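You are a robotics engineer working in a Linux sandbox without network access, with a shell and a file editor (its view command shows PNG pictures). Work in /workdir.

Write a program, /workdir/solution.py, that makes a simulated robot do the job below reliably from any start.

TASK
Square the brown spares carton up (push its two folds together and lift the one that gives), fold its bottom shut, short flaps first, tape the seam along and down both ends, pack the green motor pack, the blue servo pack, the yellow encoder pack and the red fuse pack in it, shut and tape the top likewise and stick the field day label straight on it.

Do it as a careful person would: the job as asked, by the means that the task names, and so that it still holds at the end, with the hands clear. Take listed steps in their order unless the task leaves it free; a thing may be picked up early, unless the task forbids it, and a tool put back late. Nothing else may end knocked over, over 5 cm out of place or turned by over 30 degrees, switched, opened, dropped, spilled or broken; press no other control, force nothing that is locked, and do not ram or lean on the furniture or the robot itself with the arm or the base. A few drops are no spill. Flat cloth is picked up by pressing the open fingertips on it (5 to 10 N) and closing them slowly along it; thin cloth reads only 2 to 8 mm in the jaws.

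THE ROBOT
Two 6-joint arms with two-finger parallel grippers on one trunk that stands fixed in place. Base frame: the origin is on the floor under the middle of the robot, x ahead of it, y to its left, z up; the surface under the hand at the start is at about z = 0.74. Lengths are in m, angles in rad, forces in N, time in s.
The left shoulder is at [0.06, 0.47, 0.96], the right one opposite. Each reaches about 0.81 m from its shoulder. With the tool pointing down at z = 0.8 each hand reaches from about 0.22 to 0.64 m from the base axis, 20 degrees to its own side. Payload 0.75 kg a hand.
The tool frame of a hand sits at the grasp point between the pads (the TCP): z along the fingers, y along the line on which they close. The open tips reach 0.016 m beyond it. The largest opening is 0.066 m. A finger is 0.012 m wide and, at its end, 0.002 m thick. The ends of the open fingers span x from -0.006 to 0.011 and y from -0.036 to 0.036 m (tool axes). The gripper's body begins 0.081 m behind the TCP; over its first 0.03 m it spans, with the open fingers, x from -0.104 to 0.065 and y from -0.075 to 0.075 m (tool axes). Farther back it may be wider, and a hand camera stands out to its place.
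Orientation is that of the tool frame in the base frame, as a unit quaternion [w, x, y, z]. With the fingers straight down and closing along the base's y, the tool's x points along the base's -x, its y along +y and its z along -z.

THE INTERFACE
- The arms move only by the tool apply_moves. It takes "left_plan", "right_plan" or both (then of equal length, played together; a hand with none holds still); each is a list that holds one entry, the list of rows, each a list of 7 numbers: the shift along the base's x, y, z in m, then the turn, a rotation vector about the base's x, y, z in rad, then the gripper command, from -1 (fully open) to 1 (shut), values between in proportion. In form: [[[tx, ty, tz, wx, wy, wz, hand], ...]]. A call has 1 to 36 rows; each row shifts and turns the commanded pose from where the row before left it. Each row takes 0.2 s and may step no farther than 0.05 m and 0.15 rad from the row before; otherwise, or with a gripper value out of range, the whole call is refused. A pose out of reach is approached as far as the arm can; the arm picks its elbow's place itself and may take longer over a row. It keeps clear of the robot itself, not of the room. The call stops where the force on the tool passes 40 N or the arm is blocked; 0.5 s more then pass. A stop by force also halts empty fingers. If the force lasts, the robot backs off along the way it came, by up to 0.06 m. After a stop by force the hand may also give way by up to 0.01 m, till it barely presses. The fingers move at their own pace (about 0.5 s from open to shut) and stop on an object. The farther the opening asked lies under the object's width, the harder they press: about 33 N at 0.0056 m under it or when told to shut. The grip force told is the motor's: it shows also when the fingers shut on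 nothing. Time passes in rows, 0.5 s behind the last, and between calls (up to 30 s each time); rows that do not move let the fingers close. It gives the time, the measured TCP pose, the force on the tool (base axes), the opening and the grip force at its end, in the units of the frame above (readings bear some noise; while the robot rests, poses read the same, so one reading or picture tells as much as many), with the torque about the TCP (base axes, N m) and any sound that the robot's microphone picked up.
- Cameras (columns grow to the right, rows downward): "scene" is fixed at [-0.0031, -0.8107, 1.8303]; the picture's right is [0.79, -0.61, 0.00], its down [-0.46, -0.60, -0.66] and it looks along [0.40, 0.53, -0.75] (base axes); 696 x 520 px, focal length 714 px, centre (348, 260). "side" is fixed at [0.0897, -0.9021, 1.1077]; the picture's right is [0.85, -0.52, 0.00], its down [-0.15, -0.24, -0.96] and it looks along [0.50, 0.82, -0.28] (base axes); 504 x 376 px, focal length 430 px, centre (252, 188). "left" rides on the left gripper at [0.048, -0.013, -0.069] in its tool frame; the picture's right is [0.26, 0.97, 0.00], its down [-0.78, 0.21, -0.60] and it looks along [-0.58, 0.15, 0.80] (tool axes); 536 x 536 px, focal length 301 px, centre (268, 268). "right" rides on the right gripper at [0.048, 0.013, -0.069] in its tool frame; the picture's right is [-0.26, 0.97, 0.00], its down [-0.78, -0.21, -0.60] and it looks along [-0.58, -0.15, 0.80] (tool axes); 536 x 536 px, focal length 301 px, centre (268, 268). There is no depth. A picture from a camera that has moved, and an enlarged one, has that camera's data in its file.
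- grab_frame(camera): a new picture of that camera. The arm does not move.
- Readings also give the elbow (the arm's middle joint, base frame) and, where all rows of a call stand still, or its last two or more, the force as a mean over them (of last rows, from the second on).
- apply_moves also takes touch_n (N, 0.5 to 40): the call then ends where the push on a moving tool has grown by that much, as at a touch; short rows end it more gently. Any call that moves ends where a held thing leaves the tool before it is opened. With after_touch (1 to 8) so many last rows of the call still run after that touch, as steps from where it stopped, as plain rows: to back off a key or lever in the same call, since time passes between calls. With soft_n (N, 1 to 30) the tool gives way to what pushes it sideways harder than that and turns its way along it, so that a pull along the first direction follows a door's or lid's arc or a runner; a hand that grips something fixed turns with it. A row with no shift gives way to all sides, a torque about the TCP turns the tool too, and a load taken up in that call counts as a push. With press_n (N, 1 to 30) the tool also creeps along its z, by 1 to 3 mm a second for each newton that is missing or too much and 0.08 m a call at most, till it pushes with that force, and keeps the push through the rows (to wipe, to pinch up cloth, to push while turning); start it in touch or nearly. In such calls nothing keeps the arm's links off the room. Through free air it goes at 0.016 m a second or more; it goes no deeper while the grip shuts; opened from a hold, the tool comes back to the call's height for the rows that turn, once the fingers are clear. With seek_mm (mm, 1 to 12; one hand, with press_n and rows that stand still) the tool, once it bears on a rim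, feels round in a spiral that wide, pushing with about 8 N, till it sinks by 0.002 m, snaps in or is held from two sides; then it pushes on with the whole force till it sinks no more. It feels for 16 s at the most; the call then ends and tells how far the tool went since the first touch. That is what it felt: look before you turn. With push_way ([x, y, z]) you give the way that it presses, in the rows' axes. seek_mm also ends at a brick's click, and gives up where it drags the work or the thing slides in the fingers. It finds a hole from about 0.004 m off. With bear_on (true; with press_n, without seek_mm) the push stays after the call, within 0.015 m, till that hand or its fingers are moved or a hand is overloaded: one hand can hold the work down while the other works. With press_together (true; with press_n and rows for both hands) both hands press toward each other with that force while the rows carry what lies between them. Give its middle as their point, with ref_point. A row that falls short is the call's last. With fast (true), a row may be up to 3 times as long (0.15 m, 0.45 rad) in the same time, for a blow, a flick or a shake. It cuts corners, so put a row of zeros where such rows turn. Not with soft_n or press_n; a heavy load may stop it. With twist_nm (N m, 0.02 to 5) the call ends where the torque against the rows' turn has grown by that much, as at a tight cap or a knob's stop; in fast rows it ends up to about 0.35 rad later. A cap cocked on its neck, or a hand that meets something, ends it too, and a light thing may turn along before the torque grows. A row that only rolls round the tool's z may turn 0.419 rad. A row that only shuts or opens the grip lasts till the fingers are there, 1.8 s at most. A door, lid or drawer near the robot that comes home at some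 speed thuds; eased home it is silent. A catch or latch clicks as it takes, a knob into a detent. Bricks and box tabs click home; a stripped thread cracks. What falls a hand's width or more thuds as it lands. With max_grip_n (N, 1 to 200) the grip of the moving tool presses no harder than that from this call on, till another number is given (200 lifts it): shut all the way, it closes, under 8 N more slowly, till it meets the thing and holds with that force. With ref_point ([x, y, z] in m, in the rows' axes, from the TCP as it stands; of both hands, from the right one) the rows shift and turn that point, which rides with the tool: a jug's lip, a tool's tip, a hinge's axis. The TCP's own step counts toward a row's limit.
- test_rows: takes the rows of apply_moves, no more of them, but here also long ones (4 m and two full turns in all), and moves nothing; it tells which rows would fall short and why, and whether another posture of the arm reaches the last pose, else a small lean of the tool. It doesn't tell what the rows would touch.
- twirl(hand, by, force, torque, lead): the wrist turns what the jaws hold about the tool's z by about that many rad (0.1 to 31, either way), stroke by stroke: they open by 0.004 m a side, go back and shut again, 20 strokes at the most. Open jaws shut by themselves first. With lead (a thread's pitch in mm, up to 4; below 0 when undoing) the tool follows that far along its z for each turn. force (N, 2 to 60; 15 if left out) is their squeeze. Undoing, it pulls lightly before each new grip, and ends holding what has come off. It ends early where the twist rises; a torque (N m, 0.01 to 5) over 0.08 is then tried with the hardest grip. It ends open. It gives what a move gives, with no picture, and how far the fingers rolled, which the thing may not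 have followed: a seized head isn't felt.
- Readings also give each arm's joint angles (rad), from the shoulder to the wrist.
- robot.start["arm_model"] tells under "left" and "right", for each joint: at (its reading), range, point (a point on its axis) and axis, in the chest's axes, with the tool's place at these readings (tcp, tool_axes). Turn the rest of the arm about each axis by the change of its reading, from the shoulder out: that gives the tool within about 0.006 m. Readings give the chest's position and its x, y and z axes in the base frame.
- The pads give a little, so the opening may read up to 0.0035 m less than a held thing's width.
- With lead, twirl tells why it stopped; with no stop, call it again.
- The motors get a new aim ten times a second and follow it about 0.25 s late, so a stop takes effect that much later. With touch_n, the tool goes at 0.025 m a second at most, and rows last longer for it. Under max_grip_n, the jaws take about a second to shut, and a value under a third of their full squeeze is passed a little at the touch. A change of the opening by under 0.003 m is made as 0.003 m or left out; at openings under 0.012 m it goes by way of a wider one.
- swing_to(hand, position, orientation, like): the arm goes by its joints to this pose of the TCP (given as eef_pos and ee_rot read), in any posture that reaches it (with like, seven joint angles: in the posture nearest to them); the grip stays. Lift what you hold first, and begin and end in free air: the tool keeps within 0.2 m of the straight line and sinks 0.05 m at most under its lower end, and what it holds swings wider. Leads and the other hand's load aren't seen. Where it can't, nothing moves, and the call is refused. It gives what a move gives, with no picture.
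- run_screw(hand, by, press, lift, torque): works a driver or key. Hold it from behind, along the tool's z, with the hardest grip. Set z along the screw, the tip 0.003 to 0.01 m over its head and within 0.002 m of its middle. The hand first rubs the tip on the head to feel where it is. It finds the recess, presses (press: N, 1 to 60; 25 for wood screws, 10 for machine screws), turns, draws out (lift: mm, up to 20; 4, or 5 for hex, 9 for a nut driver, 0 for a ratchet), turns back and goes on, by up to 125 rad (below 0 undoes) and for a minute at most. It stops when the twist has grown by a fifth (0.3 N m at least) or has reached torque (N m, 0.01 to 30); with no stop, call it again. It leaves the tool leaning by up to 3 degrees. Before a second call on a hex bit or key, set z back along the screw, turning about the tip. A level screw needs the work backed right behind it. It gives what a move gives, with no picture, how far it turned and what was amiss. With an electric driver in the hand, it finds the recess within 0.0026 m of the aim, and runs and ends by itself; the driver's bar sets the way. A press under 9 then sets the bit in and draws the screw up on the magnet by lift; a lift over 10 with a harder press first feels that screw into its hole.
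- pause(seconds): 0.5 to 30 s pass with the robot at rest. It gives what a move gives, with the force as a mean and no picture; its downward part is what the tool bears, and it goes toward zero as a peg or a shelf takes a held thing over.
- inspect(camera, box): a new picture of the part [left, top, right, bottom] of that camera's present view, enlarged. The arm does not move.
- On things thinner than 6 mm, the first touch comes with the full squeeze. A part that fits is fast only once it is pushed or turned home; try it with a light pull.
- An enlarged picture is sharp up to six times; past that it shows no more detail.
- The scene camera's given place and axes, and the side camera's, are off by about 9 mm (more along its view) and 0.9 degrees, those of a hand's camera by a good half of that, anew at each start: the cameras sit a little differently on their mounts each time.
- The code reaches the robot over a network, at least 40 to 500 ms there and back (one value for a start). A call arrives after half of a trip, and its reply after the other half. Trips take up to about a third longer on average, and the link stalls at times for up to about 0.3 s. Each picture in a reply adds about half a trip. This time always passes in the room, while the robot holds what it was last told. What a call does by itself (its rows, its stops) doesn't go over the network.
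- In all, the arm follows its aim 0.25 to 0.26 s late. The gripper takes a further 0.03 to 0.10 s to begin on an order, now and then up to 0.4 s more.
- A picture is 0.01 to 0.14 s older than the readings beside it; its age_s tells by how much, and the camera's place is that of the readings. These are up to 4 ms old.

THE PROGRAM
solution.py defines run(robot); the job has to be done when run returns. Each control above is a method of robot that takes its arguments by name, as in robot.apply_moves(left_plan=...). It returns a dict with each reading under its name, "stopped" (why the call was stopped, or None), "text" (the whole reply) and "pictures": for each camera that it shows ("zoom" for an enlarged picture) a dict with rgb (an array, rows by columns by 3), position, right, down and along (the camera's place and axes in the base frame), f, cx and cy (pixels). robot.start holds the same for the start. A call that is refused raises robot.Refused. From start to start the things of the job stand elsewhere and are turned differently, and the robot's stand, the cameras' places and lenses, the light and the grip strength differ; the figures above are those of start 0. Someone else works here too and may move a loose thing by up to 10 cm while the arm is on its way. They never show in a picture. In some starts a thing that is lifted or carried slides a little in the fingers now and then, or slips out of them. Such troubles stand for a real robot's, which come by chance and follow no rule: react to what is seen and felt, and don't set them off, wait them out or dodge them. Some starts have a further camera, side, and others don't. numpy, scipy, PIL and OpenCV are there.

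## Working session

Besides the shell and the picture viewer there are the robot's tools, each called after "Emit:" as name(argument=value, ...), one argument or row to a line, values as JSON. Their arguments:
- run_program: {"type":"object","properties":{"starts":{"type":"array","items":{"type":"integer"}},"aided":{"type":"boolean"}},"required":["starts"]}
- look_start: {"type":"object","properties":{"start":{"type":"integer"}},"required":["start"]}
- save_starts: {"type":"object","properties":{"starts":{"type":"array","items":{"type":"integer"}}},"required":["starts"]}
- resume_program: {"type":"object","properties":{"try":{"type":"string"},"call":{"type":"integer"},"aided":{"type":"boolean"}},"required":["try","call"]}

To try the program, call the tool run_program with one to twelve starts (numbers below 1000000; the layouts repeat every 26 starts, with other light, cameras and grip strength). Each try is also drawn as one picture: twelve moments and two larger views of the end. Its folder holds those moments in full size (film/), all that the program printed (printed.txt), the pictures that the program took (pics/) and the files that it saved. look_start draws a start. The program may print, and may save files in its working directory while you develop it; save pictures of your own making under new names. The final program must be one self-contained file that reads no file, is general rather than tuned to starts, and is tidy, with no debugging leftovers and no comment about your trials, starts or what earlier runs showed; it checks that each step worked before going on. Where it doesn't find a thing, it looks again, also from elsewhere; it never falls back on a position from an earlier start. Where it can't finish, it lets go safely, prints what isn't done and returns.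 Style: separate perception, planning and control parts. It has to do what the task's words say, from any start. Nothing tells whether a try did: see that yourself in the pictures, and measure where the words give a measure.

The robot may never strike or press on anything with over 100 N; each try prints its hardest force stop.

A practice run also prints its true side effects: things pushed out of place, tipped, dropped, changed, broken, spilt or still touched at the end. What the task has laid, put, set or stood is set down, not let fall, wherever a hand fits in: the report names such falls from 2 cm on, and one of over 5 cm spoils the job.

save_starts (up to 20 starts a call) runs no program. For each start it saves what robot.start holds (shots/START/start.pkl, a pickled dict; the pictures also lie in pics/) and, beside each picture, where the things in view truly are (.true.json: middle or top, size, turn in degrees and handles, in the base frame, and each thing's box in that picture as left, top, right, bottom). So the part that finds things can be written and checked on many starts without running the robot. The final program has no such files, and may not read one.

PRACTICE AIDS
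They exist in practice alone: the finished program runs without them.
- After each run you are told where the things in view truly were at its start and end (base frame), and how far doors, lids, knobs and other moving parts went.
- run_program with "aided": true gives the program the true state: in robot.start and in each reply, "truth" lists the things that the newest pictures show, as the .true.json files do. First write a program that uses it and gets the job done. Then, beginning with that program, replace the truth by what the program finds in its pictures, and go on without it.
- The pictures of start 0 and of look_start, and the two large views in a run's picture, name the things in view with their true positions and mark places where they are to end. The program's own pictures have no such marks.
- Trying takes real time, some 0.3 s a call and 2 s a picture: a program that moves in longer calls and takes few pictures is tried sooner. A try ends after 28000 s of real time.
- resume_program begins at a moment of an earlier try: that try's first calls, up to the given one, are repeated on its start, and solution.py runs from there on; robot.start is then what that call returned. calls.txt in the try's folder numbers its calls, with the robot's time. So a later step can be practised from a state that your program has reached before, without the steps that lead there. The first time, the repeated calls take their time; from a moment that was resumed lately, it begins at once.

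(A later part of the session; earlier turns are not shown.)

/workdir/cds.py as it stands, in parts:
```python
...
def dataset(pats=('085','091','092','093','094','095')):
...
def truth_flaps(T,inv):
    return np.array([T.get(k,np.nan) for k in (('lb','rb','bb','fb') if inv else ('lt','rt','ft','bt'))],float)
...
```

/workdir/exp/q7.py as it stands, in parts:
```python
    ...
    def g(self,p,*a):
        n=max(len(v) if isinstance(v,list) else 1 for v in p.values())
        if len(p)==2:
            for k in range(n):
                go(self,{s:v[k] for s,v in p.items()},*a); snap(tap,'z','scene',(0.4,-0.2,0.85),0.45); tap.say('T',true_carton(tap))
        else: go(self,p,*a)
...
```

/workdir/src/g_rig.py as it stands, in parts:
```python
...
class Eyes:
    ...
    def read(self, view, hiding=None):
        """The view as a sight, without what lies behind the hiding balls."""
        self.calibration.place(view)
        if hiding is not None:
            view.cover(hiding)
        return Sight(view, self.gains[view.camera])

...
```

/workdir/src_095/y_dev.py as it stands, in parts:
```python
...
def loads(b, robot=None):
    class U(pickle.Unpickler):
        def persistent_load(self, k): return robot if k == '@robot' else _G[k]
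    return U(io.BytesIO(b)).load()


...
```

```bash
cd /workdir; cat src/g_rig.py src/h_hands.py
```

```text
# ======================================================================
# Control: moving the arms
# ======================================================================

ROW_TIME = 0.2


class Arm:
    """One arm: turns true tool poses into commands that make up for its offsets, sag and friction."""

    def __init__(self, side, start):
        self.side = side
        self.model = ArmModel(start["arm_model"][side], np.array(start["chest position"], float))
        self.offsets = np.zeros(6)  # true joint angles less the readings
        self.jaws = -1.0
        self.weight, self.balance = 0.0, np.zeros(3)  # of what it holds, in the tool frame
        self.update(start)
        self.hold()

    def update(self, reply):
        w, x, y, z = reply[self.side + "_ee_rot"]
        self.reported = Pose(reply[self.side + "_eef_pos"], Rotation.from_quat([x, y, z, w]).as_matrix())
        self.read = np.array(reply[self.side + "_joint angles"], float)[self.model.used]
        self.force = np.array(reply[self.side + "_ft_force"], float)
        self.gap = float(reply[self.side + "_finger_gap"])

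    def correct(self, offsets):
        self.offsets = offsets
        self.model.limits = self.model.ranges + np.column_stack([np.maximum(offsets, 0), np.minimum(offsets, 0)])

    @property
    def q(self):
        return self.read + self.offsets

    @property
    def pose(self):
        return self.model.chain(self.q)[0]

    def hold(self):
        """Take over the robot's own state after a stop: it aims at where it stands."""
        self.aim, self.sent, self.wanted = self.pose, self.reported, self.read
        self.lead, self.trim = np.zeros(6), np.zeros(6)

    def track(self, poses):
        track = self.model.follow(poses, self.q)
        if track is None or self.model.room(track) < 0:
            raise Trouble("a move of the %s arm is out of reach" % self.side)
        return track

    def bearing_load(self, pose, q):
        """The joint angles to aim at for the hand to be at a pose, whose true joint angles are q."""
        return q - self.offsets + self.model.give(q, pose.pushing(Z * self.weight, pose(self.balance)).load)

    def row(self, pose, q):
        wanted = self.bearing_load(pose, q) + self.trim
        self.lead = np.clip(self.lead + 10 * (wanted - self.wanted), -JOINT_FRICTION, JOINT_FRICTION)
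        command = self.model.chain(wanted + self.lead)[0]
        step = np.r_[command.p - self.sent.p, to_rotvec(command.R @ self.sent.R.T)]
        step[:3] *= min(1.0, 0.0495 / max(norm(step[:3]), 1e-9))
        step[3:] *= min(1.0, 0.149 / max(norm(step[3:]), 1e-9))
        self.sent = Pose(self.sent.p + step[:3], from_rotvec(step[3:]) @ self.sent.R)
        self.aim, self.wanted = pose, wanted
        return [float(v) for v in step] + [self.jaws]

    @property
    def aimed(self):
        return self.track([self.aim])[0]


class Rig:
    """Both arms. Goals are true tool poses, given as {side: pose or list of poses}."""

    def __init__(self, robot):
        self.robot = robot
        self.arms = {s: Arm(s, robot.start) for s in SIDES}

    def __getitem__(self, side):
        return self.arms[side]

    def note(self, reply, sides):
        """Take in the reply to a call in which these hands took part."""
        for arm in self.arms.values():
            arm.update(reply)
        if reply["stopped"]:
            for side in sides:
                self[side].hold()
            raise Trouble(reply["stopped"])
        return reply

    def jump(self, side, q):
        """Let the robot go to these near joint angles by its own way; its aim is known from then on."""
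        arm = self[side]
        aim = arm.model.chain(q)[0]
        wanted, like = arm.bearing_load(aim, q), np.zeros(7)
        like[arm.model.used] = wanted
        command = arm.model.chain(wanted)[0]
        x, y, z, w = Rotation.from_matrix(command.R).as_quat()
        self.note(self.robot.swing_to(hand=side, position=command.p.tolist(), orientation=[w, x, y, z], like=like.tolist()),
                  [side])
        arm.hold()
        arm.aim, arm.sent, arm.wanted = aim, command, wanted

    def take_over(self, side):
        self.jump(side, self[side].q)

    def play(self, paths):
        """Send each hand's poses, one a row."""
        tracks = {s: list(zip(poses, self[s].track(poses))) for s, poses in paths.items()}
        for first in range(0, max(len(t) for t in tracks.values()), 36):
            plans = {s + "_plan": [[self[s].row(*step) for step in t[first:first + 36]]] for s, t in tracks.items()}
            if "out of reach" in self.note(self.robot.apply_moves(**plans), tracks)["text"]:
                for side in tracks:
                    self.take_over(side)
                raise Trouble("a move fell short")

    def go(self, paths, speed=0.15, spin=0.6):
        """Move through waypoints along straight lines; the hands reach their n-th waypoints together."""
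        paths = {s: [self[s].aim] + (p if isinstance(p, list) else [p]) for s, p in paths.items()}
        legs = max(len(p) for p in paths.values()) - 1
        paths = {s: p + [p[-1]] * (legs + 1 - len(p)) for s, p in paths.items()}
        steps = {s: [] for s in paths}
        for i in range(legs):
            seconds = 0.0
            for s, p in paths.items():
                distance, angle = p[i].gap(p[i + 1])
                seconds = max(seconds, distance / speed, angle / spin, norm(p[i + 1].load - p[i].load) / 12)
                if distance > 0.05:
                    self[s].trim = np.zeros(6)
            rows = max(1, math.ceil(seconds / ROW_TIME - 1e-6))
            for s, p in paths.items():
                steps[s] += [p[i].toward(p[i + 1], k / rows) for k in range(1, rows + 1)]
        self.play(steps)

    def push(self, paths, speed):
        """Go through waypoints against something that yields. A hand that trails pushes harder till it has caught up."""
        more = dict.fromkeys(paths, 0.0)
        for poses in zip(*paths.values()):
            goals = dict(zip(paths, poses))
            ways = {side: pose.load[:3] / max(norm(pose.load[:3]), 0.1) for side, pose in goals.items()}
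            for _ in range(4):
                self.go({side: pose.pushing(more[side] * ways[side]) for side, pose in goals.items()}, speed)
                lags = {side: (pose.p - self[side].pose.p) @ ways[side] for side, pose in goals.items()}
                for side, lag in lags.items():
                    if lag:
                        missing = lag / self[side].model.softness(self[side].q, ways[side])
                        more[side] = float(np.clip(more[side] + 0.8 * missing, -norm(goals[side].load[:3]), 8))
                if max(lags.values()) < 0.007:
                    break
            if max(lags.values()) > 0.014:
                raise Trouble("what the hands push doesn't yield")

    def set_jaws(self, side, gap):
        jaws = float(np.clip(1 - 2 * gap / MAX_GAP, -1, 1))
        if jaws != self[side].jaws:
            self[side].jaws = jaws
            self.play({side: [self[side].aim]})

    def settle(self, sides, tolerance=0.0015, tries=2):
        """In free air, bring the hands onto their aims by making up for what the joints still miss."""
        for _ in range(tries):
            late = [self[s] for s in sides if self[s].pose.gap(self[s].aim)[0] > tolerance]
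            for arm in late:
                arm.trim = arm.trim + np.clip(arm.aimed - arm.q, -0.03, 0.03)
            if late:
                self.play({arm.side: [arm.aim] for arm in late})

    def swing(self, goals, speed=0.22, spin=0.7):
        """Go to joint angles. The robot's own planner takes a wrist through its straight posture."""
        starts, rows = {}, 0
        for side, goal in goals.items():
            arm = self[side]
            arm.trim = np.zeros(6)
            stops = arm.model.stops(arm.aimed, goal)
            if len(stops) > 2:
                self.swing({side: stops[1]}, speed, spin)
                self.jump(side, stops[2])
            starts[side] = arm.aimed
            probe = [arm.model.chain(q)[0] for q in np.linspace(starts[side], goal, 13)]
            seconds = 12 * max(max(np.divide(a.gap(b), (speed, spin))) for a, b in zip(probe, probe[1:]))
            rows = max(rows, math.ceil(seconds / ROW_TIME - 0.01))
        if rows:
            self.play({s: [self[s].model.chain(q)[0] for q in np.linspace(starts[s], goals[s], rows + 1)[1:]] for s in goals})

    def pause(self, seconds):
        self.note(self.robot.pause(seconds=seconds), SIDES)


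class Eyes:
    """Takes pictures and places them with the calibration."""

    def __init__(self, robot, rig):
        self.robot, self.rig = robot, rig
        self.calibration = Calibration({side: rig[side].model for side in SIDES})
        self.gains = {}

    def view(self, camera):
        return View(self.robot.grab_frame(camera=camera)["pictures"][camera], camera, self.rig.arms.get(camera))

    def read(self, view, hiding=None):
        """The view as a sight, without what lies behind the hiding balls."""
        self.calibration.place(view)
        if hiding is not None:
            view.cover(hiding)
        return Sight(view, self.gains[view.camera])

    def calibrate(self, views):
        if self.calibration.fit(views) > 0.003:
            raise Trouble("the pictures don't agree well enough to calibrate the arms")
        for camera in Calibration.CAMERAS:
            self.gains[camera] = white_balance([view for view in views if view.camera == camera])
        for side in SIDES:
            self.rig[side].correct(self.calibration.offsets(side))
            self.rig.take_over(side)
        return [self.read(view) for view in views]


def part(move, first, last=None):
    """Some of a move's waypoints."""
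    return {side: path[first:last] for side, path in move.paths.items()}


class Hands:
    """Takes the hands about the room on clear ways."""

    def __init__(self, rig, planner):
        self.rig, self.planner = rig, planner
        self.held = dict.fromkeys(SIDES)  # balls that cover what each hand holds, in its tool frame

    def balls(self, side):
        return self.planner.balls(side, [self.rig[side].aim], self.rig[side].gap, self.held[side])

    def travel(self, side, path, gap=None, other_stays=False):
        """Bring a hand to the start of a path, in the posture that suits all of it. The other hand makes way.

        A heavy thing is carried low, and turned the short way round.
        """
        arm, held = self.rig[side], self.held[side]
        margin, goal = arm.model.rate(path, arm.aimed)
        if margin < -0.2:
            raise Trouble("a move of the %s arm is out of reach" % side)
        if arm.weight:
            goal = min((q for room, q in arm.model.postures(path) if room >= min(margin, 0.1)),
                       key=functools.partial(arm.model.turning, arm.aimed))
        widest = arm.gap if gap is None or held is not None else max(arm.gap, gap)

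        def route():
            return self.planner.route(side, arm.aimed, goal, widest, held, self.balls(OTHER[side]), arm.weight > 0)

        if np.abs(goal - arm.aimed).max() > 0.002:
            if not other_stays and (apart(self.planner.balls(side, along(path), widest, held), self.balls(OTHER[side])) < 0.05
                                    or not self.planner.can(route)):
                self.rest(OTHER[side])
            for q in route():
                self.rig.swing({side: q}, spin=0.7 if held is None else 0.4)
        if gap is not None and held is None:
            self.rig.set_jaws(side, gap)

    def begin(self, move):
        for k, (side, path) in enumerate(move.paths.items()):
            there = self.rig[side].aim.gap(path[0])[0] < 0.02
            self.travel(side, path, move.gap, k > 0 or there and len(move.paths) > 1)

    def rest(self, side):
        self.travel(side, [self.planner.home(side)], other_stays=True)

    def hold(self, side, thing=None, grip=None, weight=0.0, balance=(0, 0, 0)):
        """Note what a hand holds from now on: a thing in its own frame, and the hand's pose in that frame."""
        arm = self.rig[side]
        self.held[side] = None if thing is None else swept(outline(thing), [grip.inv()])
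        arm.weight, arm.balance = weight, np.zeros(3) if thing is None else grip.inv()(balance)

    def withdraw(self, side):
        """Draw a hand out of whatever it is doing: a little back, and up."""
        arm = self.rig[side]
        here = arm.pose
        inward = unit((arm.model.shoulder - here.p) * (1, 1, 0))
        rise = max(SAFE_LEVEL - 0.05 - here.p[2], 0)
        for height, back in ((rise, 0), (rise, 0.04), (rise / 2, 0.04), (0, 0)) if rise else ():
            drawn = here.shifted(-here.R[:, 2] * 0.025)
            path = [here, drawn, drawn.shifted(Z * height + inward * back)]
            if self.planner.can(arm.track, along(path)):
                self.rig.go({side: path}, speed=0.08)
                break
        self.rig.take_over(side)


class Scout:
    """Keeps the planner's world up to date by looking at it."""

    def __init__(self, eyes, hands):
        self.eyes, self.hands, self.rig, self.planner = eyes, hands, hands.rig, hands.planner
        self.fallen = {}  # the points of the table over which things have left a hand

    def sights(self, cameras):
        """Pictures from where the cameras are now."""
        return [self.eyes.read(self.eyes.view(camera), np.concatenate(
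            [self.hands.balls(side) for side in SIDES if side != camera])) for camera in cameras]

    def look(self, target, sides, distance, around=0, slant=35):
        """Pictures of a target by those of these hands that get to see it, from their shoulders' side or so far round."""
        sights = []
        for side in sides:
            view = side, target, distance, bearing(self.rig[side].model.shoulder - target) + rad(around), slant
            if self.hands.held[side] is None and self.planner.can(self.planner.watch, *view):
                self.hands.begin(self.planner.watch(*view))
                sights += self.sights([side])
        return sights

    def look_at_end(self, side):
        """A picture of the end of the carton that is toward a hand, and of its top."""
        carton = self.planner.world.things["carton"]
        target = carton.frame((0, SIGN[side] * END, carton.top - 0.01))
        self.hands.begin(self.planner.watch(side, target, 0.24, bearing(target - carton.frame.p), 45))
        return self.sights([side])[0]

    def look_inside(self, name):
        """Find the open carton anew from right above, and a pack if it is in there."""
        world = self.planner.world
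        sights = [sight for around in (70, -20)
                  for sight in self.look(world.things["carton"].frame(Z * 0.05), ["right"], 0.29, around, 12)]
        carton = self.locate("carton", sights=sights)
        tops = [block.corners()[:, 2].max() for block in world.packed.values()]
        block = find_pack(sights, name, TABLE + vec(FLOOR, *tops))
        return block if block and carton.holds(block) else None

    def look_at_label(self):
        """The angle by which the label is askew on the carton; None if it is not on there."""
        sights = self.look(self.planner.world.things["carton"].frame(Z * TALL), SIDES, 0.33, 0, 25)
        place = label_place(self.locate("carton", sights=sights), "left")
        label = find_label(sights, place)
        return label and abs(wrap(label.yaw - place.yaw))

    def sweep(self):
        """Pictures of the whole table."""
        sights = []
        for side, y in (("left", 0.4), ("left", 0.2), ("left", 0), ("right", -0.1), ("right", -0.35), ("right", -0.6)):
            for x, around in ((0.36, 25), (0.54, -25)):
                sights += self.look(vec(x, y, TABLE), [side], 0.36, around)
        return sights + self.sights(["scene"])

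    def survey(self):
        """Calibrate the arms and the cameras, and find everything."""
        rig, views = self.rig, []
        for side in SIDES:
            rig.take_over(side)
            rig.set_jaws(side, MAX_GAP)
        for k, poses in enumerate(zip(*(surveying(side, rig[side].model.shoulder) for side in SIDES))):
            rig.swing({side: rig[side].model.rate([pose], rig[side].aimed)[1] for side, pose in zip(SIDES, poses)})
            views += [self.eyes.view(camera) for camera in SIDES + ("scene",) * (k in (0, len(SURVEY) - 1))]
        sights = self.eyes.calibrate(views)
        if self.chart(sights):
            missing = self.chart(sights + self.sweep())
            if missing:
                raise Trouble("not to be seen: " + ", ".join(TITLES[name] for name in missing))

    def chart(self, sights):
        """Make the world from these pictures; returns the names of the things that they don't show."""
        things = {name: thing for name in COLOURS if (thing := self.find(sights, name))}
        edge = table_edge(sights)
        known = [block for thing in things.values() for block in thing.blocks()]
        self.planner.world = World(edge, things, clutter(sights, edge, known))
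        return [name for name in COLOURS if name not in things]

    @staticmethod
    def find(sights, name, guess=None):
        if name in PACKS:
            return find_pack(sights, name)
        if name != "carton":
            return find_gun(sights) if name == "gun" else find_feeder(sights)
        if guess is None:
            return find_flat_carton(sights)
        return find_sleeve(sights, guess) if isinstance(guess, Sleeve) else find_carton(sights, guess)

    def locate(self, name, sides=None, sights=()):
        """Find a thing anew: in the pictures given, then from near where it was, then all over the table."""
        things, sights = self.planner.world.things, list(sights)
        target = self.fallen.pop(name, middle(things[name]))
        sides = sides or (SIDES if name == "carton" else ["left" if target[1] > -0.03 else "right"])
        distance = 0.4 if name == "carton" else 0.3
        looks = [functools.partial(self.look, target, sides, distance + more, around)
                 for more, around in ((0, 0), (0.06, 50), (0.06, -50))]
        if name == "gun":
            looks[0] = lambda: self.look(target, sides, 0.38, 45, 25) + self.look(target, sides, distance)
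        for look in [list] * bool(sights) + looks + [self.sweep]:
            sights += look()
            thing = sights and self.find(sights, name, things[name])
            if name in PACKS and isinstance(things["carton"], Carton):
                if things["carton"].holds(thing) if thing else look is looks[0]:
                    thing = self.look_inside(name)
            if thing:
                things[name] = thing
                return thing
        raise Trouble("the %s is not to be seen" % TITLES[name])

    def stays(self, name, sides):
        """Whether a thing that these hands have come to is where it was taken to be. If not, it is found anew."""
        before = self.planner.world.things[name]
        sights = self.sights([side for side in sides if self.hands.held[side] is None])
        if name not in PACKS and shown_in_place(sights + self.sights(["scene"]), COLOURS[name], before):
            return True
        now = self.locate(name, sights=sights if name in PACKS else ())
        return norm(middle(now) - middle(before)) < 0.015
```

```bash
cd /workdir; cat src/j_job.py
```

```text
# ======================================================================
# Control: the job
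# ======================================================================


class Job:
    """The steps of the job. Each one checks its result, and can be begun again after trouble."""

    def __init__(self, robot):
        self.troubles = (Trouble, robot.Refused)
        self.rig = Rig(robot)
        self.planner = Planner({side: self.rig[side].model for side in SIDES}, None)
        self.hands = Hands(self.rig, self.planner)
        self.eyes = Eyes(robot, self.rig)
        self.scout = Scout(self.eyes, self.hands)
        self.work = None  # the frame in which the carton is best worked on
        self.in_hand = None  # the name of what a hand holds, with its grasp
        self.gun_place = None  # the frame in which the tape gun was found
        self.peeled = None  # the way in which a hand holds the label
        self.tries = 0  # how often the present step has been begun before

    @property
    def things(self):
        return self.planner.world.things

    @property
    def carton(self):
        return self.things["carton"]

    def steps(self):
        return [("finding the things", self.scout.survey),
                ("making room", self.make_room),
                ("squaring the carton up", self.square),
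                ("standing it bottom up", self.stand),
                ("folding its bottom shut", self.fold),
                ("taping its bottom", self.tape),
                ("turning it over", self.turn_over),
                ("opening its top wide", self.spread),
                *[("packing the " + TITLES[name], functools.partial(self.pack, name)) for name in PACKS],
                ("folding its top shut", self.fold),
                ("taping its top", self.tape),
                ("sticking the label on", self.label),
                ("clearing the hands", self.finish)]

    def attempt(self, words, step):
        for self.tries in range(5):
            try:
                step()
                return True
            except self.troubles as trouble:
                print("Trouble in %s: %s." % (words, trouble))
                self.recover()
        return False

    def recover(self):
        """Draw the hands clear, and set down what they hold."""
        actions = [functools.partial(self.hands.withdraw, side) for side in SIDES]
        if self.in_hand:
            name, grasp = self.in_hand
            if self.rig[grasp.side].gap < (0.01 if name == "gun" else grasp.block.size[1] - 0.0045):
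                self.scout.fallen[name] = vec(*self.rig[grasp.side].pose.p[:2], TABLE)
                self.let_go(grasp.side)
            else:
                actions.append(self.return_gun if name == "gun" else lambda: self.put(name, grasp, grasp.block))
        for action in actions:
            try:
                action()
            except self.troubles as trouble:
                print("Trouble in drawing clear: %s." % trouble)

    def let_go(self, side):
        self.hands.hold(side)
        self.in_hand = self.planner.world.lifted = None

    def approach(self, name, plan):
        """Bring the hands to the start of the move that plan() gives for a thing, seeing that it still lies there."""
        for _ in range(4):
            move, before = plan(), self.things[name]
            self.hands.begin(move)
            if self.scout.stays(name, list(move.paths)):
                if self.things[name] is not before:
                    move = plan()
                    self.hands.begin(move)
                return move
        raise Trouble("the %s doesn't stay put" % TITLES[name])

    def reach(self, paths, speed=0.15):
        """Go along paths in free air, and make sure to be at their ends."""
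        self.rig.go(paths, speed)
        self.rig.settle(list(paths))
        self.expect(paths, 0.008, "a hand is held up on its way")

    def expect(self, sides, tolerance, complaint):
        if any(self.rig[side].pose.gap(self.rig[side].aim)[0] > tolerance for side in sides):
            raise Trouble(complaint)

    def finish(self):
        for side in SIDES:
            self.hands.rest(side)

    # ---- the packs

    def take(self, name, side, stowing=False):
        grasp = self.approach(name, lambda: self.planner.grasp(name, side, self.things[name], stowing))
        self.reach(part(grasp, 1, 2))
        self.rig.go(part(grasp, 2), 0.06)
        self.expect([side], 0.008, "the hand doesn't get down to the " + TITLES[name])
        self.rig.set_jaws(side, min(grasp.block.size[:2]) - 0.008)
        misses = np.abs(self.rig[side].gap - 0.001 - grasp.block.size[:2])
        if misses.min() > 0.006:
            self.rig.set_jaws(side, grasp.gap)
            raise Trouble("the jaws missed the " + TITLES[name])
        if misses[0] < misses[1] - 0.003:
            grasp = grasp._replace(block=Block(grasp.block.pose, grasp.block.size[[1, 0, 2]]))
        beyond = grasp.block.pose.inv()(self.rig[side].pose.p) - grasp.grip.p
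        grasp = grasp._replace(grip=grasp.grip.shifted(X * beyond))
        self.hands.hold(side, Block(Pose(), grasp.block.size), grasp.grip)
        self.in_hand = name, grasp
        self.planner.world.lifted = name
        self.rig.go({side: grasp.paths[side][1::-1]}, 0.1)
        return grasp

    def lower(self, grasp, path):
        """Set a held pack down along a path, and leave it. It touches down early if it has slid in the jaws."""
        side = grasp.side
        self.hands.travel(side, path)
        self.reach({side: path[1]}, 0.1)
        self.rig.go({side: path[2].pushing(-Z)}, 0.04)
        self.expect([side], 0.024, "the pack doesn't get down to its place")
        self.rig.go({side: path[2].shifted(Z * max(self.rig[side].pose.p[2] - path[2].p[2] - 0.004, 0))})
        self.rig.set_jaws(side, grasp.block.size[1] + 0.009)
        self.let_go(side)
        self.rig.go({side: path[1::-1]}, 0.1)

    def put(self, name, grasp, block):
        self.lower(grasp, descent(block.pose * grasp.grip))
        self.things[name] = block
        self.scout.locate(name, sights=self.scout.sights([grasp.side]))

    def hand_over(self, name, side):
        grasp = self.take(name, side)
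        self.put(name, grasp, self.planner.handing_over(name, grasp))

    def park(self, traffic):
        """Move the packs that are in the way."""
        planner = self.planner
        for _ in range(12):
            names = [name for name in PACKS if planner.in_the_way(name, traffic, self.work)]
            if not names:
                return
            name, side = planner.first_to_move(names)
            if side == "right":
                self.hand_over(name, side)
            else:
                grasp = self.take(name, side)
                self.put(name, grasp, planner.parking(name, grasp, traffic))
        raise Trouble("the packs can't be got out of the way")

    def stow(self, name, shift):
        """Put a pack in its place in the carton, aiming so far off along the seam; returns the sizes of all in there."""
        def plan():
            release = stowed(self.carton, name, sizes)[0].shifted(shift * self.carton.frame.R[:, 1])
            return Move({"right": descent(release * grasp.grip, 0.16)}, 0)

        planner = self.planner
        if not planner.can(planner.grasp, name, "right", self.things[name], True):
            self.hand_over(name, "left")
        grasp = self.take(name, "right", True)
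        sizes = {other: block.size for other, block in {**planner.world.packed, name: grasp.block}.items()}
        self.lower(grasp, self.approach("carton", plan).paths["right"])
        self.things[name] = Block(stowed(self.carton, name, sizes)[1].pose, sizes[name])
        return sizes

    def pack(self, name):
        """Stow a pack, and do it again till it lies where the short flaps will pass it."""
        shift = 0.0
        for _ in range(3):
            sizes = self.stow(name, shift)
            block = self.things[name] = self.scout.look_inside(name) or self.scout.locate(name)
            lying = Block(self.carton.frame.inv() * block.pose, block.size)
            if stowed(self.carton, name, sizes)[1].distance(block.corners()).max() < 0:
                del self.things[name]
                self.planner.world.packed[name] = lying
                return
            shift -= 0.6 * float(np.clip(lying.pose.p[1], -0.01, 0.01))
        raise Trouble("the %s doesn't lie in its place" % TITLES[name])

    # ---- the carton

    def make_room(self):
        """Clear the packs away, and drag the flat carton to where both hands can square it up."""
        planner = self.planner
        self.work = self.work or planner.work_place()
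        for _ in range(8):
            way = planner.way(self.carton, planner.squaring_place(self.carton))
            self.park(planner.traffic(way, self.work))
            if len(way) == 1:
                return
            move = self.approach("carton", lambda: planner.drag(self.carton, way[1]))
            self.rig.go(part(move, 1, 2))
            self.rig.go(part(move, 2, -2), 0.05, 0.25)
            self.rig.go(part(move, -2))
            self.things["carton"] = way[1]
            self.scout.locate("carton")
        raise Trouble("the flat carton doesn't get to its place")

    def square(self):
        if self.scout.locate("carton").angle < rad(86):
            self.raise_walls((0.001, 0.004, -0.002)[self.tries % 3])
            if self.scout.locate("carton").angle < rad(86):
                raise Trouble("the carton doesn't stay square")

    def raise_walls(self, above):
        """Push the two folds together so that the right one rises, and bend the walls on past square till they stay."""
        def push(forces, speed):
            """Push with these forces at these angles; returns how far apart the fingertips then are."""
            rig.go({"left": [at_fold(left, "left", STOP_AT_FOLD, 0, inward=force / 3, down=3) for force in forces.values()],
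                    "right": [at_rising_fold(right, rise, force, above=above) for rise, force in forces.items()]}, speed)
            return norm(rig["left"].pose(TIP) - rig["right"].pose(TIP))

        def rising(low, high):
            return {rise: force for rise, force in FOLD_PUSH.items() if low < rise <= high}

        rig = self.rig
        self.approach("carton", lambda: Move(squaring(self.carton.frame), 0))
        frame, angle = self.carton.frame, math.degrees(self.carton.angle if self.carton.angle > rad(20) else FLAT)
        rig.go({side: at_fold(frame, side, x, 0.015) for side, x in BESIDE_FOLDS.items()})
        rig.go({side: at_fold(frame, side, x, 0, down=2) for side, x in BESIDE_FOLDS.items()}, 0.03)
        left, right = (frame.shifted(Z * (rig[side].pose(TIP)[2] - TABLE)) for side in SIDES)
        rig.go({"left": at_fold(left, "left", BESIDE_FOLDS["left"], 0.004)})
        self.reach({"left": at_fold(left, "left", STOP_AT_FOLD, 0.004),
                    "right": at_rising_fold(right, angle, outside=0.015, above=above)}, 0.05)
        rig.go({"left": at_fold(left, "left", STOP_AT_FOLD, 0, down=3)}, 0.03)
        span = push({angle: 3, **rising(angle, 2)}, 0.04)
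        if angle < 20 and span - push(rising(2, 30), 0.02) < 0.005:
            push({2: 6, angle: 0}, 0.04)
            raise Trouble("the fold doesn't give")
        push(rising(max(angle, 30), 90) or {90: 3}, 0.045)
        rig.go({"right": at_rising_fold(right, 90, 2, 8)})
        rig.go({"left": leaving_fold(left)})
        rig.go({"right": [at_rising_fold(right, rise, 2, 8) for rise in OVERBEND]}, 0.06)
        rig.pause(8)
        rig.go({"right": [at_rising_fold(right, rise, above=0.004) for rise in OVERBEND[::-1]]
                + [at_rising_fold(right, 88, above=0.03), at_rising_fold(right, 88, above=0.08)]}, 0.06)
        self.things["carton"] = Sleeve(frame, rad(88))

    def carry(self, goal, axis, rolls):
        """Take the carton between both hands, and set it down as the goal with their line on this axis."""
        rig = self.rig
        move = self.approach("carton", lambda: self.planner.carry(clamp_axis(self.carton), axis, rolls)[0])
        self.reach(part(move, 1, 2))
        rig.go(part(move, 2, 4), 0.05)
        if abs(norm(rig["left"].pose(TIP) - rig["right"].pose(TIP)) - 2 * END) > 0.015:
            raise Trouble("the hands haven't got the carton between them")
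        rig.go(part(move, 4, -3), 0.06, 0.4)
        rig.go(part(move, -3, -2), 0.04)
        rig.go(part(move, -2), 0.1)
        self.things["carton"] = goal
        self.scout.locate("carton")

    def slide(self, frame):
        goal = self.carton.moved(frame)
        self.carry(goal, clamp_axis(goal), (0,))

    def arrange(self, least=1.0):
        """Slide the carton back to its work place if it has strayed."""
        for slack in (least, least + 0.5, least + 1):
            distance, angle = self.carton.frame.gap(self.work)
            if distance > 0.015 * slack or angle > rad(5 * slack):
                self.slide(self.work)

    def stand(self):
        if isinstance(self.carton, Sleeve):
            self.carry(Carton(self.work, True, (0, 0, 0, 0)), self.work.shifted(Z * (FLAP + TALL / 2)), (90,))

    def turn_over(self):
        if self.carton.inverted:
            self.arrange()
            goal = Carton(self.work, False, (0, 0, 0, 0))
            self.carry(goal, clamp_axis(goal), (180, -180))

    def bend(self, bending, seconds, flaps, rest):
        """Bend two flaps, and hold them for a while; returns their angles as they then rest."""
        self.arrange(1 if self.tries else 1.7)
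        move = self.approach("carton", lambda: self.planner.on_flaps(bending, self.carton))
        self.reach(part(move, 1, 2))
        self.rig.push(part(move, 2, -3), 0.045)
        self.rig.pause(seconds)
        self.rig.go(part(move, -3), 0.08)
        angles = np.degrees(self.carton.flaps)
        angles[flaps] = rest
        self.things["carton"] = self.carton.folded(*angles)
        return np.degrees(self.scout.locate("carton").flaps[flaps])

    def spread(self):
        rest = -STAY * spread_angle(self.carton)
        if self.scout.locate("carton").flaps[LONG_FLAPS].max() > rad(-30):
            if self.bend(spreading, 3, LONG_FLAPS, rest).max() > rest + 26:
                raise Trouble("a long flap doesn't stay out")

    def fold(self):
        self.spread()
        if self.bend(folding_short, 10, SHORT_FLAPS, 90).min() < 60:
            raise Trouble("a short flap doesn't stay down")
        if self.bend(folding_long, 8, LONG_FLAPS, 48).min() < 28:
            raise Trouble("a long flap doesn't stay down")

    # ---- the tape

    def set_gun_right(self):
        """See that the gun lies so that it can be taken; after a fall it may not."""
        rig, planner = self.rig, self.planner
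        for _ in range(4):
            gun = self.scout.locate("gun")
            self.gun_place = self.gun_place or gun.frame
            if gun.up > 0 and planner.can(planner.gun_grasp, self.carton.moved(self.work)):
                return
            move = self.approach("gun", lambda: planner.gun_hoisting(self.gun_place)[0])
            self.reach(part(move, 1, 3))
            rig.set_jaws("right", gun.handle.size[1 if self.things["gun"].up else 2])
            rig.go(part(move, 3, -2), 0.06, 0.3)
            rig.set_jaws("right", move.gap)
            rig.go(part(move, -2), 0.08)
            self.things["gun"] = Gun(planner.gun_hoisting(self.gun_place)[1])
        raise Trouble("the tape gun doesn't lie so that it can be taken")

    def take_gun(self):
        grasp = self.approach("gun", lambda: self.planner.gun_grasp(self.carton))
        self.reach(part(grasp, 1, 2))
        self.rig.go(part(grasp, 2), 0.05)
        self.rig.set_jaws("right", 0)
        if abs(self.rig["right"].gap - self.things["gun"].handle.size[1]) > 0.0045:
            self.rig.set_jaws("right", grasp.gap)
            raise Trouble("the jaws missed the tape gun")
        self.hold_gun(grasp)
        self.rig.go(part(grasp, 1, 2), 0.08)
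        self.hold_gun(grasp._replace(grip=sagged(grasp.grip, 0.5)))

    def hold_gun(self, grasp):
        self.hands.hold("right", Gun(Pose()), grasp.grip, GUN_WEIGHT, GUN_BALANCE)
        self.in_hand = "gun", grasp
        self.planner.world.lifted = "gun"

    def sight_gun(self):
        """See how the gun lies in the hand, which the left hand faces."""
        hand, grasp = self.rig["right"].pose, self.in_hand[1]
        gun = find_held_gun([self.eyes.read(self.eyes.view(camera)) for camera in ("left", "scene")],
                            Gun(hand * grasp.grip.inv()))
        if gun is None:
            raise Trouble("the tape gun is not to be seen in the hand")
        self.hold_gun(grasp._replace(grip=gun.frame.inv() * hand))

    def return_gun(self):
        move = self.planner.gun_return(self.gun_place, self.in_hand[1].grip)
        path = move.paths["right"]
        self.hands.travel("right", path[1:])
        self.reach({"right": path[1]})
        self.rig.go({"right": path[2]}, 0.04)
        self.things["gun"] = Gun(move.frame)
        self.let_go("right")
        self.rig.go({"right": path[2].shifted(-Z * 0.002)})
        self.rig.set_jaws("right", move.gap)
        self.rig.go({"right": path[1::-1]}, 0.1)

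    def roll(self, run, speed, spin=0.6):
        self.rig.go({"right": taping(self.carton, self.in_hand[1].grip, [run])}, speed, spin)

    def meet(self, run):
        """Press the roller on an end of the carton, and take the carton to be where the roller comes to rest."""
        arm, roller = self.rig["right"], self.in_hand[1].grip.inv()(GUN_ROLLER)
        seam = self.carton.frame.R[:, 1]
        for _ in range(3):
            self.roll(run, 0.03)
            beyond = (arm.pose(roller) - arm.aim(roller)) @ seam
            self.things["carton"] = self.carton.moved(self.carton.frame.shifted(beyond * seam))
            if abs(beyond) < 0.003:
                break

    def run_tape(self):
        """Hold the flaps shut with the left hand, and run the gun up one end, along the seam and down the other end."""
        def plan():
            return Move({"right": taping(self.carton, self.in_hand[1].grip), "left": holding_flaps(self.carton)}, MAX_GAP)

        rig = self.rig
        self.approach("carton", plan)
        self.sight_gun()
        self.hands.begin(plan())
        holding = holding_flaps(self.carton)
        rig.go({"left": holding[1]})
        rig.go({"left": holding[2]}, 0.05)
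        self.things["carton"] = self.carton.folded(90, 90, 90, 90)
        self.reach({"right": taping(self.carton, self.in_hand[1].grip, ["come"])}, 0.06)
        self.meet("meet near end")
        self.roll("climb", 0.03)
        aside = holding_aside(self.carton)
        rig.go({"left": rig["left"].aim.slack().shifted(Z * 0.03 + self.carton.frame.R[:, 1] * 0.01)}, 0.06)
        rig.set_jaws("left", 0)
        rig.go({"left": aside}, 0.06)
        self.roll("run", 0.04)
        self.roll("round", 0.02)
        rig.settle(["right"], tries=1)
        self.meet("meet far end")
        self.roll("cut", 0.02, 0.2)
        rig.go({"left": aside[0].shifted(Z * 0.05)}, 0.06)
        self.roll("leave", 0.12)

    def tape(self):
        if not self.in_hand:
            self.set_gun_right()
            self.arrange()
            self.take_gun()
        self.run_tape()
        self.return_gun()
        self.scout.locate("carton")
        if not all(tape_shown(self.scout.look_at_end(side), self.carton, side) for side in SIDES):
            raise Trouble("the tape doesn't run all along the seam and down both ends")

    # ---- the label

    def peel(self):
        """Pinch the label's free end, and draw it off the feeder."""
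        planner = self.planner
        self.scout.locate("feeder")
        goal = planner.labelling_place()
        if goal is not self.carton:
            self.slide(goal.frame)
        self.scout.locate("feeder", [planner.labelling()[0].side])
        way = self.approach("feeder", lambda: planner.labelling()[0])
        self.reach(part(way, 1, 2))
        self.reach(part(way, 2, 3), 0.04)
        self.rig.set_jaws(way.side, 0)
        self.rig.go(part(way, 3), 0.03)
        self.hands.hold(way.side, Block(Pose(-Z * 0.025), LABEL + Z * 0.05), label_grip(20, way.flip, way.skew))
        self.peeled = way

    def stick(self, way):
        """Lay the label down, and press it on with the other hand as the first one lets go."""
        def plan():
            return Move({side: laying(label_place(self.carton, side), way.flip, way.skew)}, 0)

        rig, side, other = self.rig, way.side, OTHER[way.side]
        path = self.approach("carton", plan).paths[side]
        self.reach({side: path[1]}, 0.05)
        rig.go({side: path[2:4]}, 0.03)
        self.hands.hold(side)
        dabs = [dabbing(label_place(self.carton, side), x, way.tilt) for x in (0.031, 0.005, -0.033)]
        self.hands.travel(other, [dabs[0][0].shifted(Z * 0.05)] + sum(dabs, []), 0.03, other_stays=True)
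        rig.go({other: dabs[0] + dabs[1][:2]}, 0.04)
        rig.set_jaws(side, 0.008)
        self.peeled = None
        rig.go({side: path[4:]}, 0.03)
        rig.go({other: dabs[1][2:] + dabs[2] + [dabs[2][0].shifted(Z * 0.08)]}, 0.04)

    def label(self):
        if not self.peeled and (not self.tries or self.scout.look_at_label() is None):
            self.peel()
        if self.peeled:
            self.stick(self.peeled)
        askew = self.scout.look_at_label()
        if askew is None:
            raise Trouble("the label is not on the carton")
        if askew > rad(10):
            raise Trouble("the label is not straight")


def run(robot):
    job = Job(robot)
    steps = job.steps()
    for k, (words, step) in enumerate(steps):
        if not job.attempt(words, step):
            print("Not done: " + ", ".join(words for words, _ in steps[k:]) + ".")
            return
    print("The job is done.")
```

```bash
cd /workdir; cat src/y_dev.py; cat exp/full.py; cat sub.py; cat dry.sh; cat st.py; grep -h "^# find_carton" runs/095_start1[0-7]/log.txt | head -5
```

```text
# ---------------------------------------------------------------- development helpers
import pickle, json, os, glob, io, time, traceback
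np.set_printoptions(precision=3, suppress=True, linewidth=170)
_G = globals()


class _P(pickle.Pickler):
    def persistent_id(self, o):
        if isinstance(o, type) and _G.get(o.__name__) is o and o.__module__ == Pose.__module__: return o.__name__
        if isinstance(o, Tap): return '@robot'


def dumps(o):
    b = io.BytesIO(); _P(b).dump(o); return b.getvalue()


def loads(b, robot=None):
    class U(pickle.Unpickler):
        def persistent_load(self, k): return robot if k == '@robot' else _G[k]
    return U(io.BytesIO(b)).load()


class Tap:
    """Wraps the robot; logs every call and keeps the newest truth."""
    def __init__(self, robot):
        self._r = robot; self.start = robot.start; self.Refused = robot.Refused
        self.truth = {}; self.n = 0; self.k = 0; self.job = None; self.last = robot.start; self.log = open('log.txt', 'w')
        self._take(robot.start)
    def _take(self, r):
        self.fresh = set()
        for t in r.get('truth') or []:
            k = t['name'].replace('brown spares ', ''); self.truth[k] = t; self.fresh.add(k)
        if 'left_eef_pos' in r: self.last = r
    def say(self, *a):
        self.log.write('# ' + ' '.join(str(x) for x in a) + '\n'); self.log.flush()
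    def __getattr__(self, name):
        f = getattr(self._r, name)
        def call(**k):
            try: r = f(**k)
            except self.Refused as e:
                self.say('REFUSED', name, e); raise
            self.n += 1; self._take(r)
            o = {a: b for a, b in k.items() if not a.endswith('_plan') and a not in ('position', 'orientation', 'like')}
            n = [(a[0], len(b[0])) for a, b in k.items() if a.endswith('_plan')]
            who = [f.name for f in traceback.extract_stack()[:-1] if f.name not in ('play', 'go', 'run', '<module>', 'call', 'wrapped')][-3:]
            s = '%d %s %s%s t=%s %s' % (self.n, name[:5], n or '', o or '', self.last.get('time_s'), '/'.join(who))
            if r.get('stopped'): s += ' STOP=' + str(r['stopped'])
            if 'left_eef_pos' in r and name != 'grab_frame':
                for h in SIDES:
                    if self.job and (h + '_plan' in k or k.get('hand') == h or name == 'pause'):
                        a = self.job.rig[h]; q = np.array(r[h + '_joint angles'])[a.model.used] + a.offsets; m = a.model.chain(q)[0]
                        s += ' |%s p%s e%s f%s g%.0f' % (h[0], m.p, ((m.p - a.aim.p) * 1000).round().astype(int), np.round(r[h + '_ft_force']).astype(int), 1000 * r[h + '_finger_gap'])
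                extra = [l for l in r['text'].split('\n') if not l.startswith(('time_s', 'left_', 'right_', 'chest', 'truth', 'left joints', 'right joints', 'stops so far')) and l.strip()]
                if extra: s += ' || ' + '; '.join(extra)[:400]
            self.log.write(s + '\n'); self.log.flush()
            return r
        return call


def snap(tap, name, cam='scene', centre=None, size=0.5):
    """Saves a picture, enlarged about a point if one is given."""
    if centre is None:
        p = tap.grab_frame(camera=cam)['pictures'][cam]
    else:
        c = tap.cams[cam]; d = np.array(centre) - c['position']; z = d @ c['along']
        u, v = c['cx'] + c['f'] * (d @ c['right']) / z, c['cy'] + c['f'] * (d @ c['down']) / z
        W, H = 2 * c['cx'], 2 * c['cy']; w = min(W, c['f'] * size / z) / 2; h = w * H / W
        u = min(max(u, w), W - w); v = min(max(v, h), H - h)
        p = tap.inspect(camera=cam, box=[int(u - w), int(v - h), int(u + w), int(v + h)])['pictures']['zoom']
    im = np.ascontiguousarray(p['rgb'][..., ::-1]); im = (255 * (im / 255.) ** 0.75).astype(np.uint8)
    cv2.putText(im, name, (5, 20), 0, 0.7, (0, 255, 255), 2)
    cv2.imwrite('s_%03d_%s.png' % (tap.n, name), im)
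    return p


fp = lambda F: '(%.3f %.3f %.1f)' % (*F.p[:2], math.degrees(F.yaw))


def describe(t):
    if isinstance(t, Sleeve): return 'sleeve%s %.0f' % (fp(t.frame), math.degrees(t.angle))
    if isinstance(t, Carton): return 'carton%s %s %s' % (fp(t.frame), 'inv' if t.inverted else 'up', np.degrees(t.flaps).round())
    if isinstance(t, Block): return 'block%s h%.3f' % (fp(t.pose), t.size[2])
    return 'None' if t is None else fp(t.frame) + (' up%d z%s' % (t.up, t.frame.R[:, 1].round(1)) if isinstance(t, Gun) else '')


def true_carton(tap):
    T = tap.truth; s = ''
    if 'carton inside' in tap.fresh: s += ' in %s y%s t%s' % (T['carton inside']['top'], T['carton inside']['yaw'], T['carton inside'].get('tilt'))
    for k in sorted(T):
        if 'now' in T[k] and k in tap.fresh: s += ' %s=%d' % (''.join(w[0] for w in k.split()[1:3]), T[k]['now'])
    return s


def gunstate(job, tap, tag=''):
    """In-hand error of the gun from truth."""
    a = job.rig['right']; tap.grab_frame(camera='right'); t = tap.truth['red tape gun']; G = a.pose * job.in_hand[1].grip.inv()
    c, h = G.inv()(np.array(t['centre'])), G.inv()(np.array(t['handles'][0])); d = c - h
    tap.say(tag, 'gun c', (c * 1000).round(), 'pitch %.1f pry %.1f' % (math.degrees(math.atan2(d[2], d[0])), math.degrees(math.atan2(d[1], d[0]) - math.atan2(0.0173, 0.0937))), '' if 'red tape gun' in tap.fresh else 'stale')


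def ends(job, tap):
    """Close pictures of both ends of the carton."""
    c = job.carton
    for side in SIDES:
        way = SIGN[side] * c.frame.R[:, 1]; target = c.frame((0, SIGN[side] * END, c.top - 0.02))
        opts = [(0.01 * abs(sl - 55) + 0.005 * abs(a), Move({side: [watching(target, turn(Z, rad(a)) @ way, 0.24, sl)]}, MAX_GAP)) for sl in (35, 45, 55, 65) for a in (0, 20, -20, 40, -40)]
        job.hands.begin(choose(opts, job.planner.margins, 'look')); snap(tap, 'end', side)


def after(job, name, extra):
    """Runs extra() after each call of a Job method."""
    f = getattr(Job, name)
    def g(self, *a):
        r = f(self, *a); extra(); return r
    setattr(Job, name, g)


def dev_run(robot, until=None, hook=None, state=None):
    tap = Tap(robot); first = 0
    if isinstance(state, dict): state = state[int(os.getcwd().split('start')[-1])]
    if state:
        fn, = glob.glob('/workdir/runs/%s_start*/state_*_%s.pkl' % tuple(state.split(':'))) if '_' not in state else glob.glob('/workdir/runs/%s/state_*_%s.pkl' % tuple(state.split(':')))
        first, job, tap.cams, tap.n, truth, last = loads(open(fn, 'rb').read(), tap); tap.truth = {**truth, **tap.truth}; tap.last = last
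        if not hasattr(job.planner.world, 'packed'): job.planner.world.packed = job.packed; first = first - (first > 4) - (first > 13)
    else:
        tap.cams = {c: {k: v for k, v in p.items() if k != 'rgb'} for c, p in robot.start['pictures'].items()}; job = Job(tap)
    tap.job = job; _G['TAP'] = tap

    def logged(name):
        f = _G[name]
        def wrapped(sights, *a):
            if 'pack' in name: tap.say('levels', a[1:])  if a[1:] else None
            t0 = time.process_time(); r = f(sights, *a)
            tap.say(name, a[0] if a and isinstance(a[0], str) else '', describe(r) if not isinstance(r, Pose) else (r.p, np.degrees(to_rotvec(r.R))), '%.1fs' % (time.process_time() - t0),
                    ('TRUE' + true_carton(tap)) if 'carton' in name or 'sleeve' in name else '')
            if len(sights) < (20 if 'gun' in name else 8): open('f_%03d_%s.pkl' % (tap.n, name), 'wb').write(dumps(([(s.view, job.eyes.gains[s.view.camera]) for s in sights], a, r)))
            return r
        _G[name] = wrapped
    for name in [n for n in _G if n.startswith('find_')]: logged(name)
    init = Trouble.__init__
    def trouble(self, *a):
        Exception.__init__(self, *a)
        if 'choose' not in [f.name for f in traceback.extract_stack()[-2:]]: tap.say('TROUBLE', *a)
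    Trouble.__init__ = trouble
    now = [first]
    def dump():
        last = {k: v for k, v in tap.last.items() if k in ('time_s',)}
        open('state_%02d_%d.pkl' % (now[0], tap.n), 'wb').write(dumps((now[0], job, tap.cams, tap.n, tap.truth, last)))
    approach = Job.approach
    def dumping(self, *a):
        if not glob.glob('state_*_%d.pkl' % tap.n): dump()
        return approach(self, *a)
    Job.approach = dumping
    if hook and hook(job, tap): return job
    for i, (words, step) in enumerate(job.steps()):
        if i < first: continue
        now[0] = i
        for f in glob.glob('state_*_%d.pkl' % tap.n): os.remove(f)
        dump()
        if i == until: print('until', tap.n, tap.last['time_s']); return job
        tap.say('STEP', i, words, tap.n)
        if not job.attempt(words, step): print('FAILED at', i, tap.n); return job
    print('done', tap.n, tap.last['time_s'])
    return job
def hook(job,tap):
    after(job,'meet',lambda: tap.say('met',describe(job.carton),job.rig['right'].force))
    for n in ('bend','finish','carry'): after(job,n,lambda: snap(tap,'c','scene',job.carton.frame((0,0,0.1)),0.5))
    f=Scout.look_at_end
    def g(self,side):
        s=f(self,side); cv2.imwrite('s_%03d_end.png'%tap.n,s.view.rgb[...,::-1]); return s
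    Scout.look_at_end=g
    r=Job.recover; n=[0]
    def rec(self):
        snap(tap,'fail','scene'); n[0]+=1
        if n[0]>5: raise SystemExit
        r(self)
    Job.recover=rec
def run(robot):
    try: dev_run(robot, hook=hook)
    except SystemExit: pass
def sub(fn,a,b):
    fn='/workdir/src/'+[f for f in __import__('os').listdir('/workdir/src') if f.startswith(fn+'_')][0]
    s=open(fn).read(); assert s.count(a)==1,(fn,s.count(a),a); open(fn,'w').write(s.replace(a,b))
def cut(fn,a,b,new=''):
    fn='/workdir/src/'+[f for f in __import__('os').listdir('/workdir/src') if f.startswith(fn+'_')][0]
    s=open(fn).read(); assert s.count(a)==1,(fn,s.count(a),a); i=s.index(a); j=s.index(b,i+len(a)) if b else len(s); open(fn,'w').write(s[:i]+new+s[j:])
cd /workdir; export OMP_NUM_THREADS=1 OPENBLAS_NUM_THREADS=1; python3 dry2.py ${1:-0 2 3 5 8 9} > /tmp/a.txt 2>&1 & python3 dry2.py ${2:-11 12 13 17 20 24} > /tmp/b.txt 2>&1; wait; cat /tmp/a.txt /tmp/b.txt | cut -c1-260
exec(open('lib.py').read())
import sys,time
class Refused(Exception): pass
def state(s):
    fn,=glob.glob('/workdir/runs/%s/state_*_%s.pkl'%tuple(s.split(':')))
    return loads(open(fn,'rb').read())[1]
# find_carton  carton(0.410 -0.137 37.9) inv [-1. -2. -2. -6.] 0.1s TRUE in [0.403, -0.13, 0.911] y-53.0 tNone bb=0 bw=94 fb=0 ft=0 lb=0 lt=0 lw=85 rb=0 rw=85
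# find_carton  carton(0.409 -0.136 37.9) inv [ 0. -1. -1. -5.] 0.1s TRUE in [0.403, -0.13, 0.911] y-53.0 tNone bb=0 bt=1 bw=94 fb=0 lb=0 lt=0 lw=85 rb=0 rw=85
# find_carton  carton(0.401 -0.144 30.1) inv [-10.   0. -16. -12.] 0.2s TRUE in [0.397, -0.143, 0.911] y-60.0 tNone bb=-13 bt=0 bw=87 fb=-9 lb=0 lt=0 lw=92 rb=0 rw=92
# find_carton  carton(0.431 -0.194 26.7) inv [ 24.  69. -18. -12.] 0.2s TRUE in [0.425, -0.189, 0.911] y-63.0 tNone bb=-13 bw=91 fb=-9 ft=0 lb=77 lt=0 lw=88 rb=70 rw=88
# find_carton  carton(0.410 -0.141 39.2) inv [ 24.  69. -15. -10.] 0.1s TRUE in [0.404, -0.134, 0.911] y-50.0 tNone bb=-13 bw=94 fb=-9 ft=0 lb=76 lt=0 lw=85 rb=70 rw=85
```

```bash
cd /workdir; cat > /tmp/a.py <<'EOF'
import sys
src=open('cds.py').read().split("if __name__")[0]; exec(src)
for f,T,pos,yaw in dataset():
    V,a,r=loads(open(f,'rb').read()); g=a[0]
    if np.all(g.flaps==0): print(f[5:-16],g.inverted,truth_flaps(T,g.inverted))
EOF
python3 /tmp/a.py
```

```text
085_start0/f_187 True [0. 0. 0. 0.]
085_start1/f_187 True [0. 0. 0. 0.]
085_start2/f_171 True [0. 0. 0. 0.]
085_start2/f_317 False [0. 0. 0. 1.]
085_start3/f_249 True [0. 0. 0. 0.]
085_start3/f_393 False [0. 0. 1. 0.]
085_start4/f_243 True [0. 0. 0. 0.]
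085_start4/f_411 False [0. 0. 0. 0.]
085_start5/f_225 True [0. 0. 0. 0.]
085_start6/f_214 True [0. 0. 0. 0.]
085_start6/f_362 False [0. 0. 1. 0.]
085_start7/f_193 True [0. 0. 0. 0.]
085_start7/f_338 False [0. 0. 0. 0.]
085_start9/f_226 True [0. 0. 0. 0.]
085_start9/f_373 False [0. 0. 1. 0.]
095_start10/f_219 True [0. 0. 0. 0.]
095_start11/f_169 True [0. 0. 0. 0.]
095_start11/f_365 False [0. 0. 1. 0.]
095_start12/f_189 True [0. 0. 0. 0.]
095_start12/f_384 False [0. 0. 1. 0.]
095_start13/f_271 True [0. 0. 0. 0.]
095_start14/f_267 True [0. 0. 0. 0.]
095_start15/f_256 True [0. 0. 0. 0.]
095_start15/f_479 False [0. 0. 0. 0.]
095_start16/f_165 True [0. 0. 0. 0.]
095_start17/f_203 True [0. 0. 0. 0.]
095_start8/f_251 True [ 0.  0.  0. nan]
```

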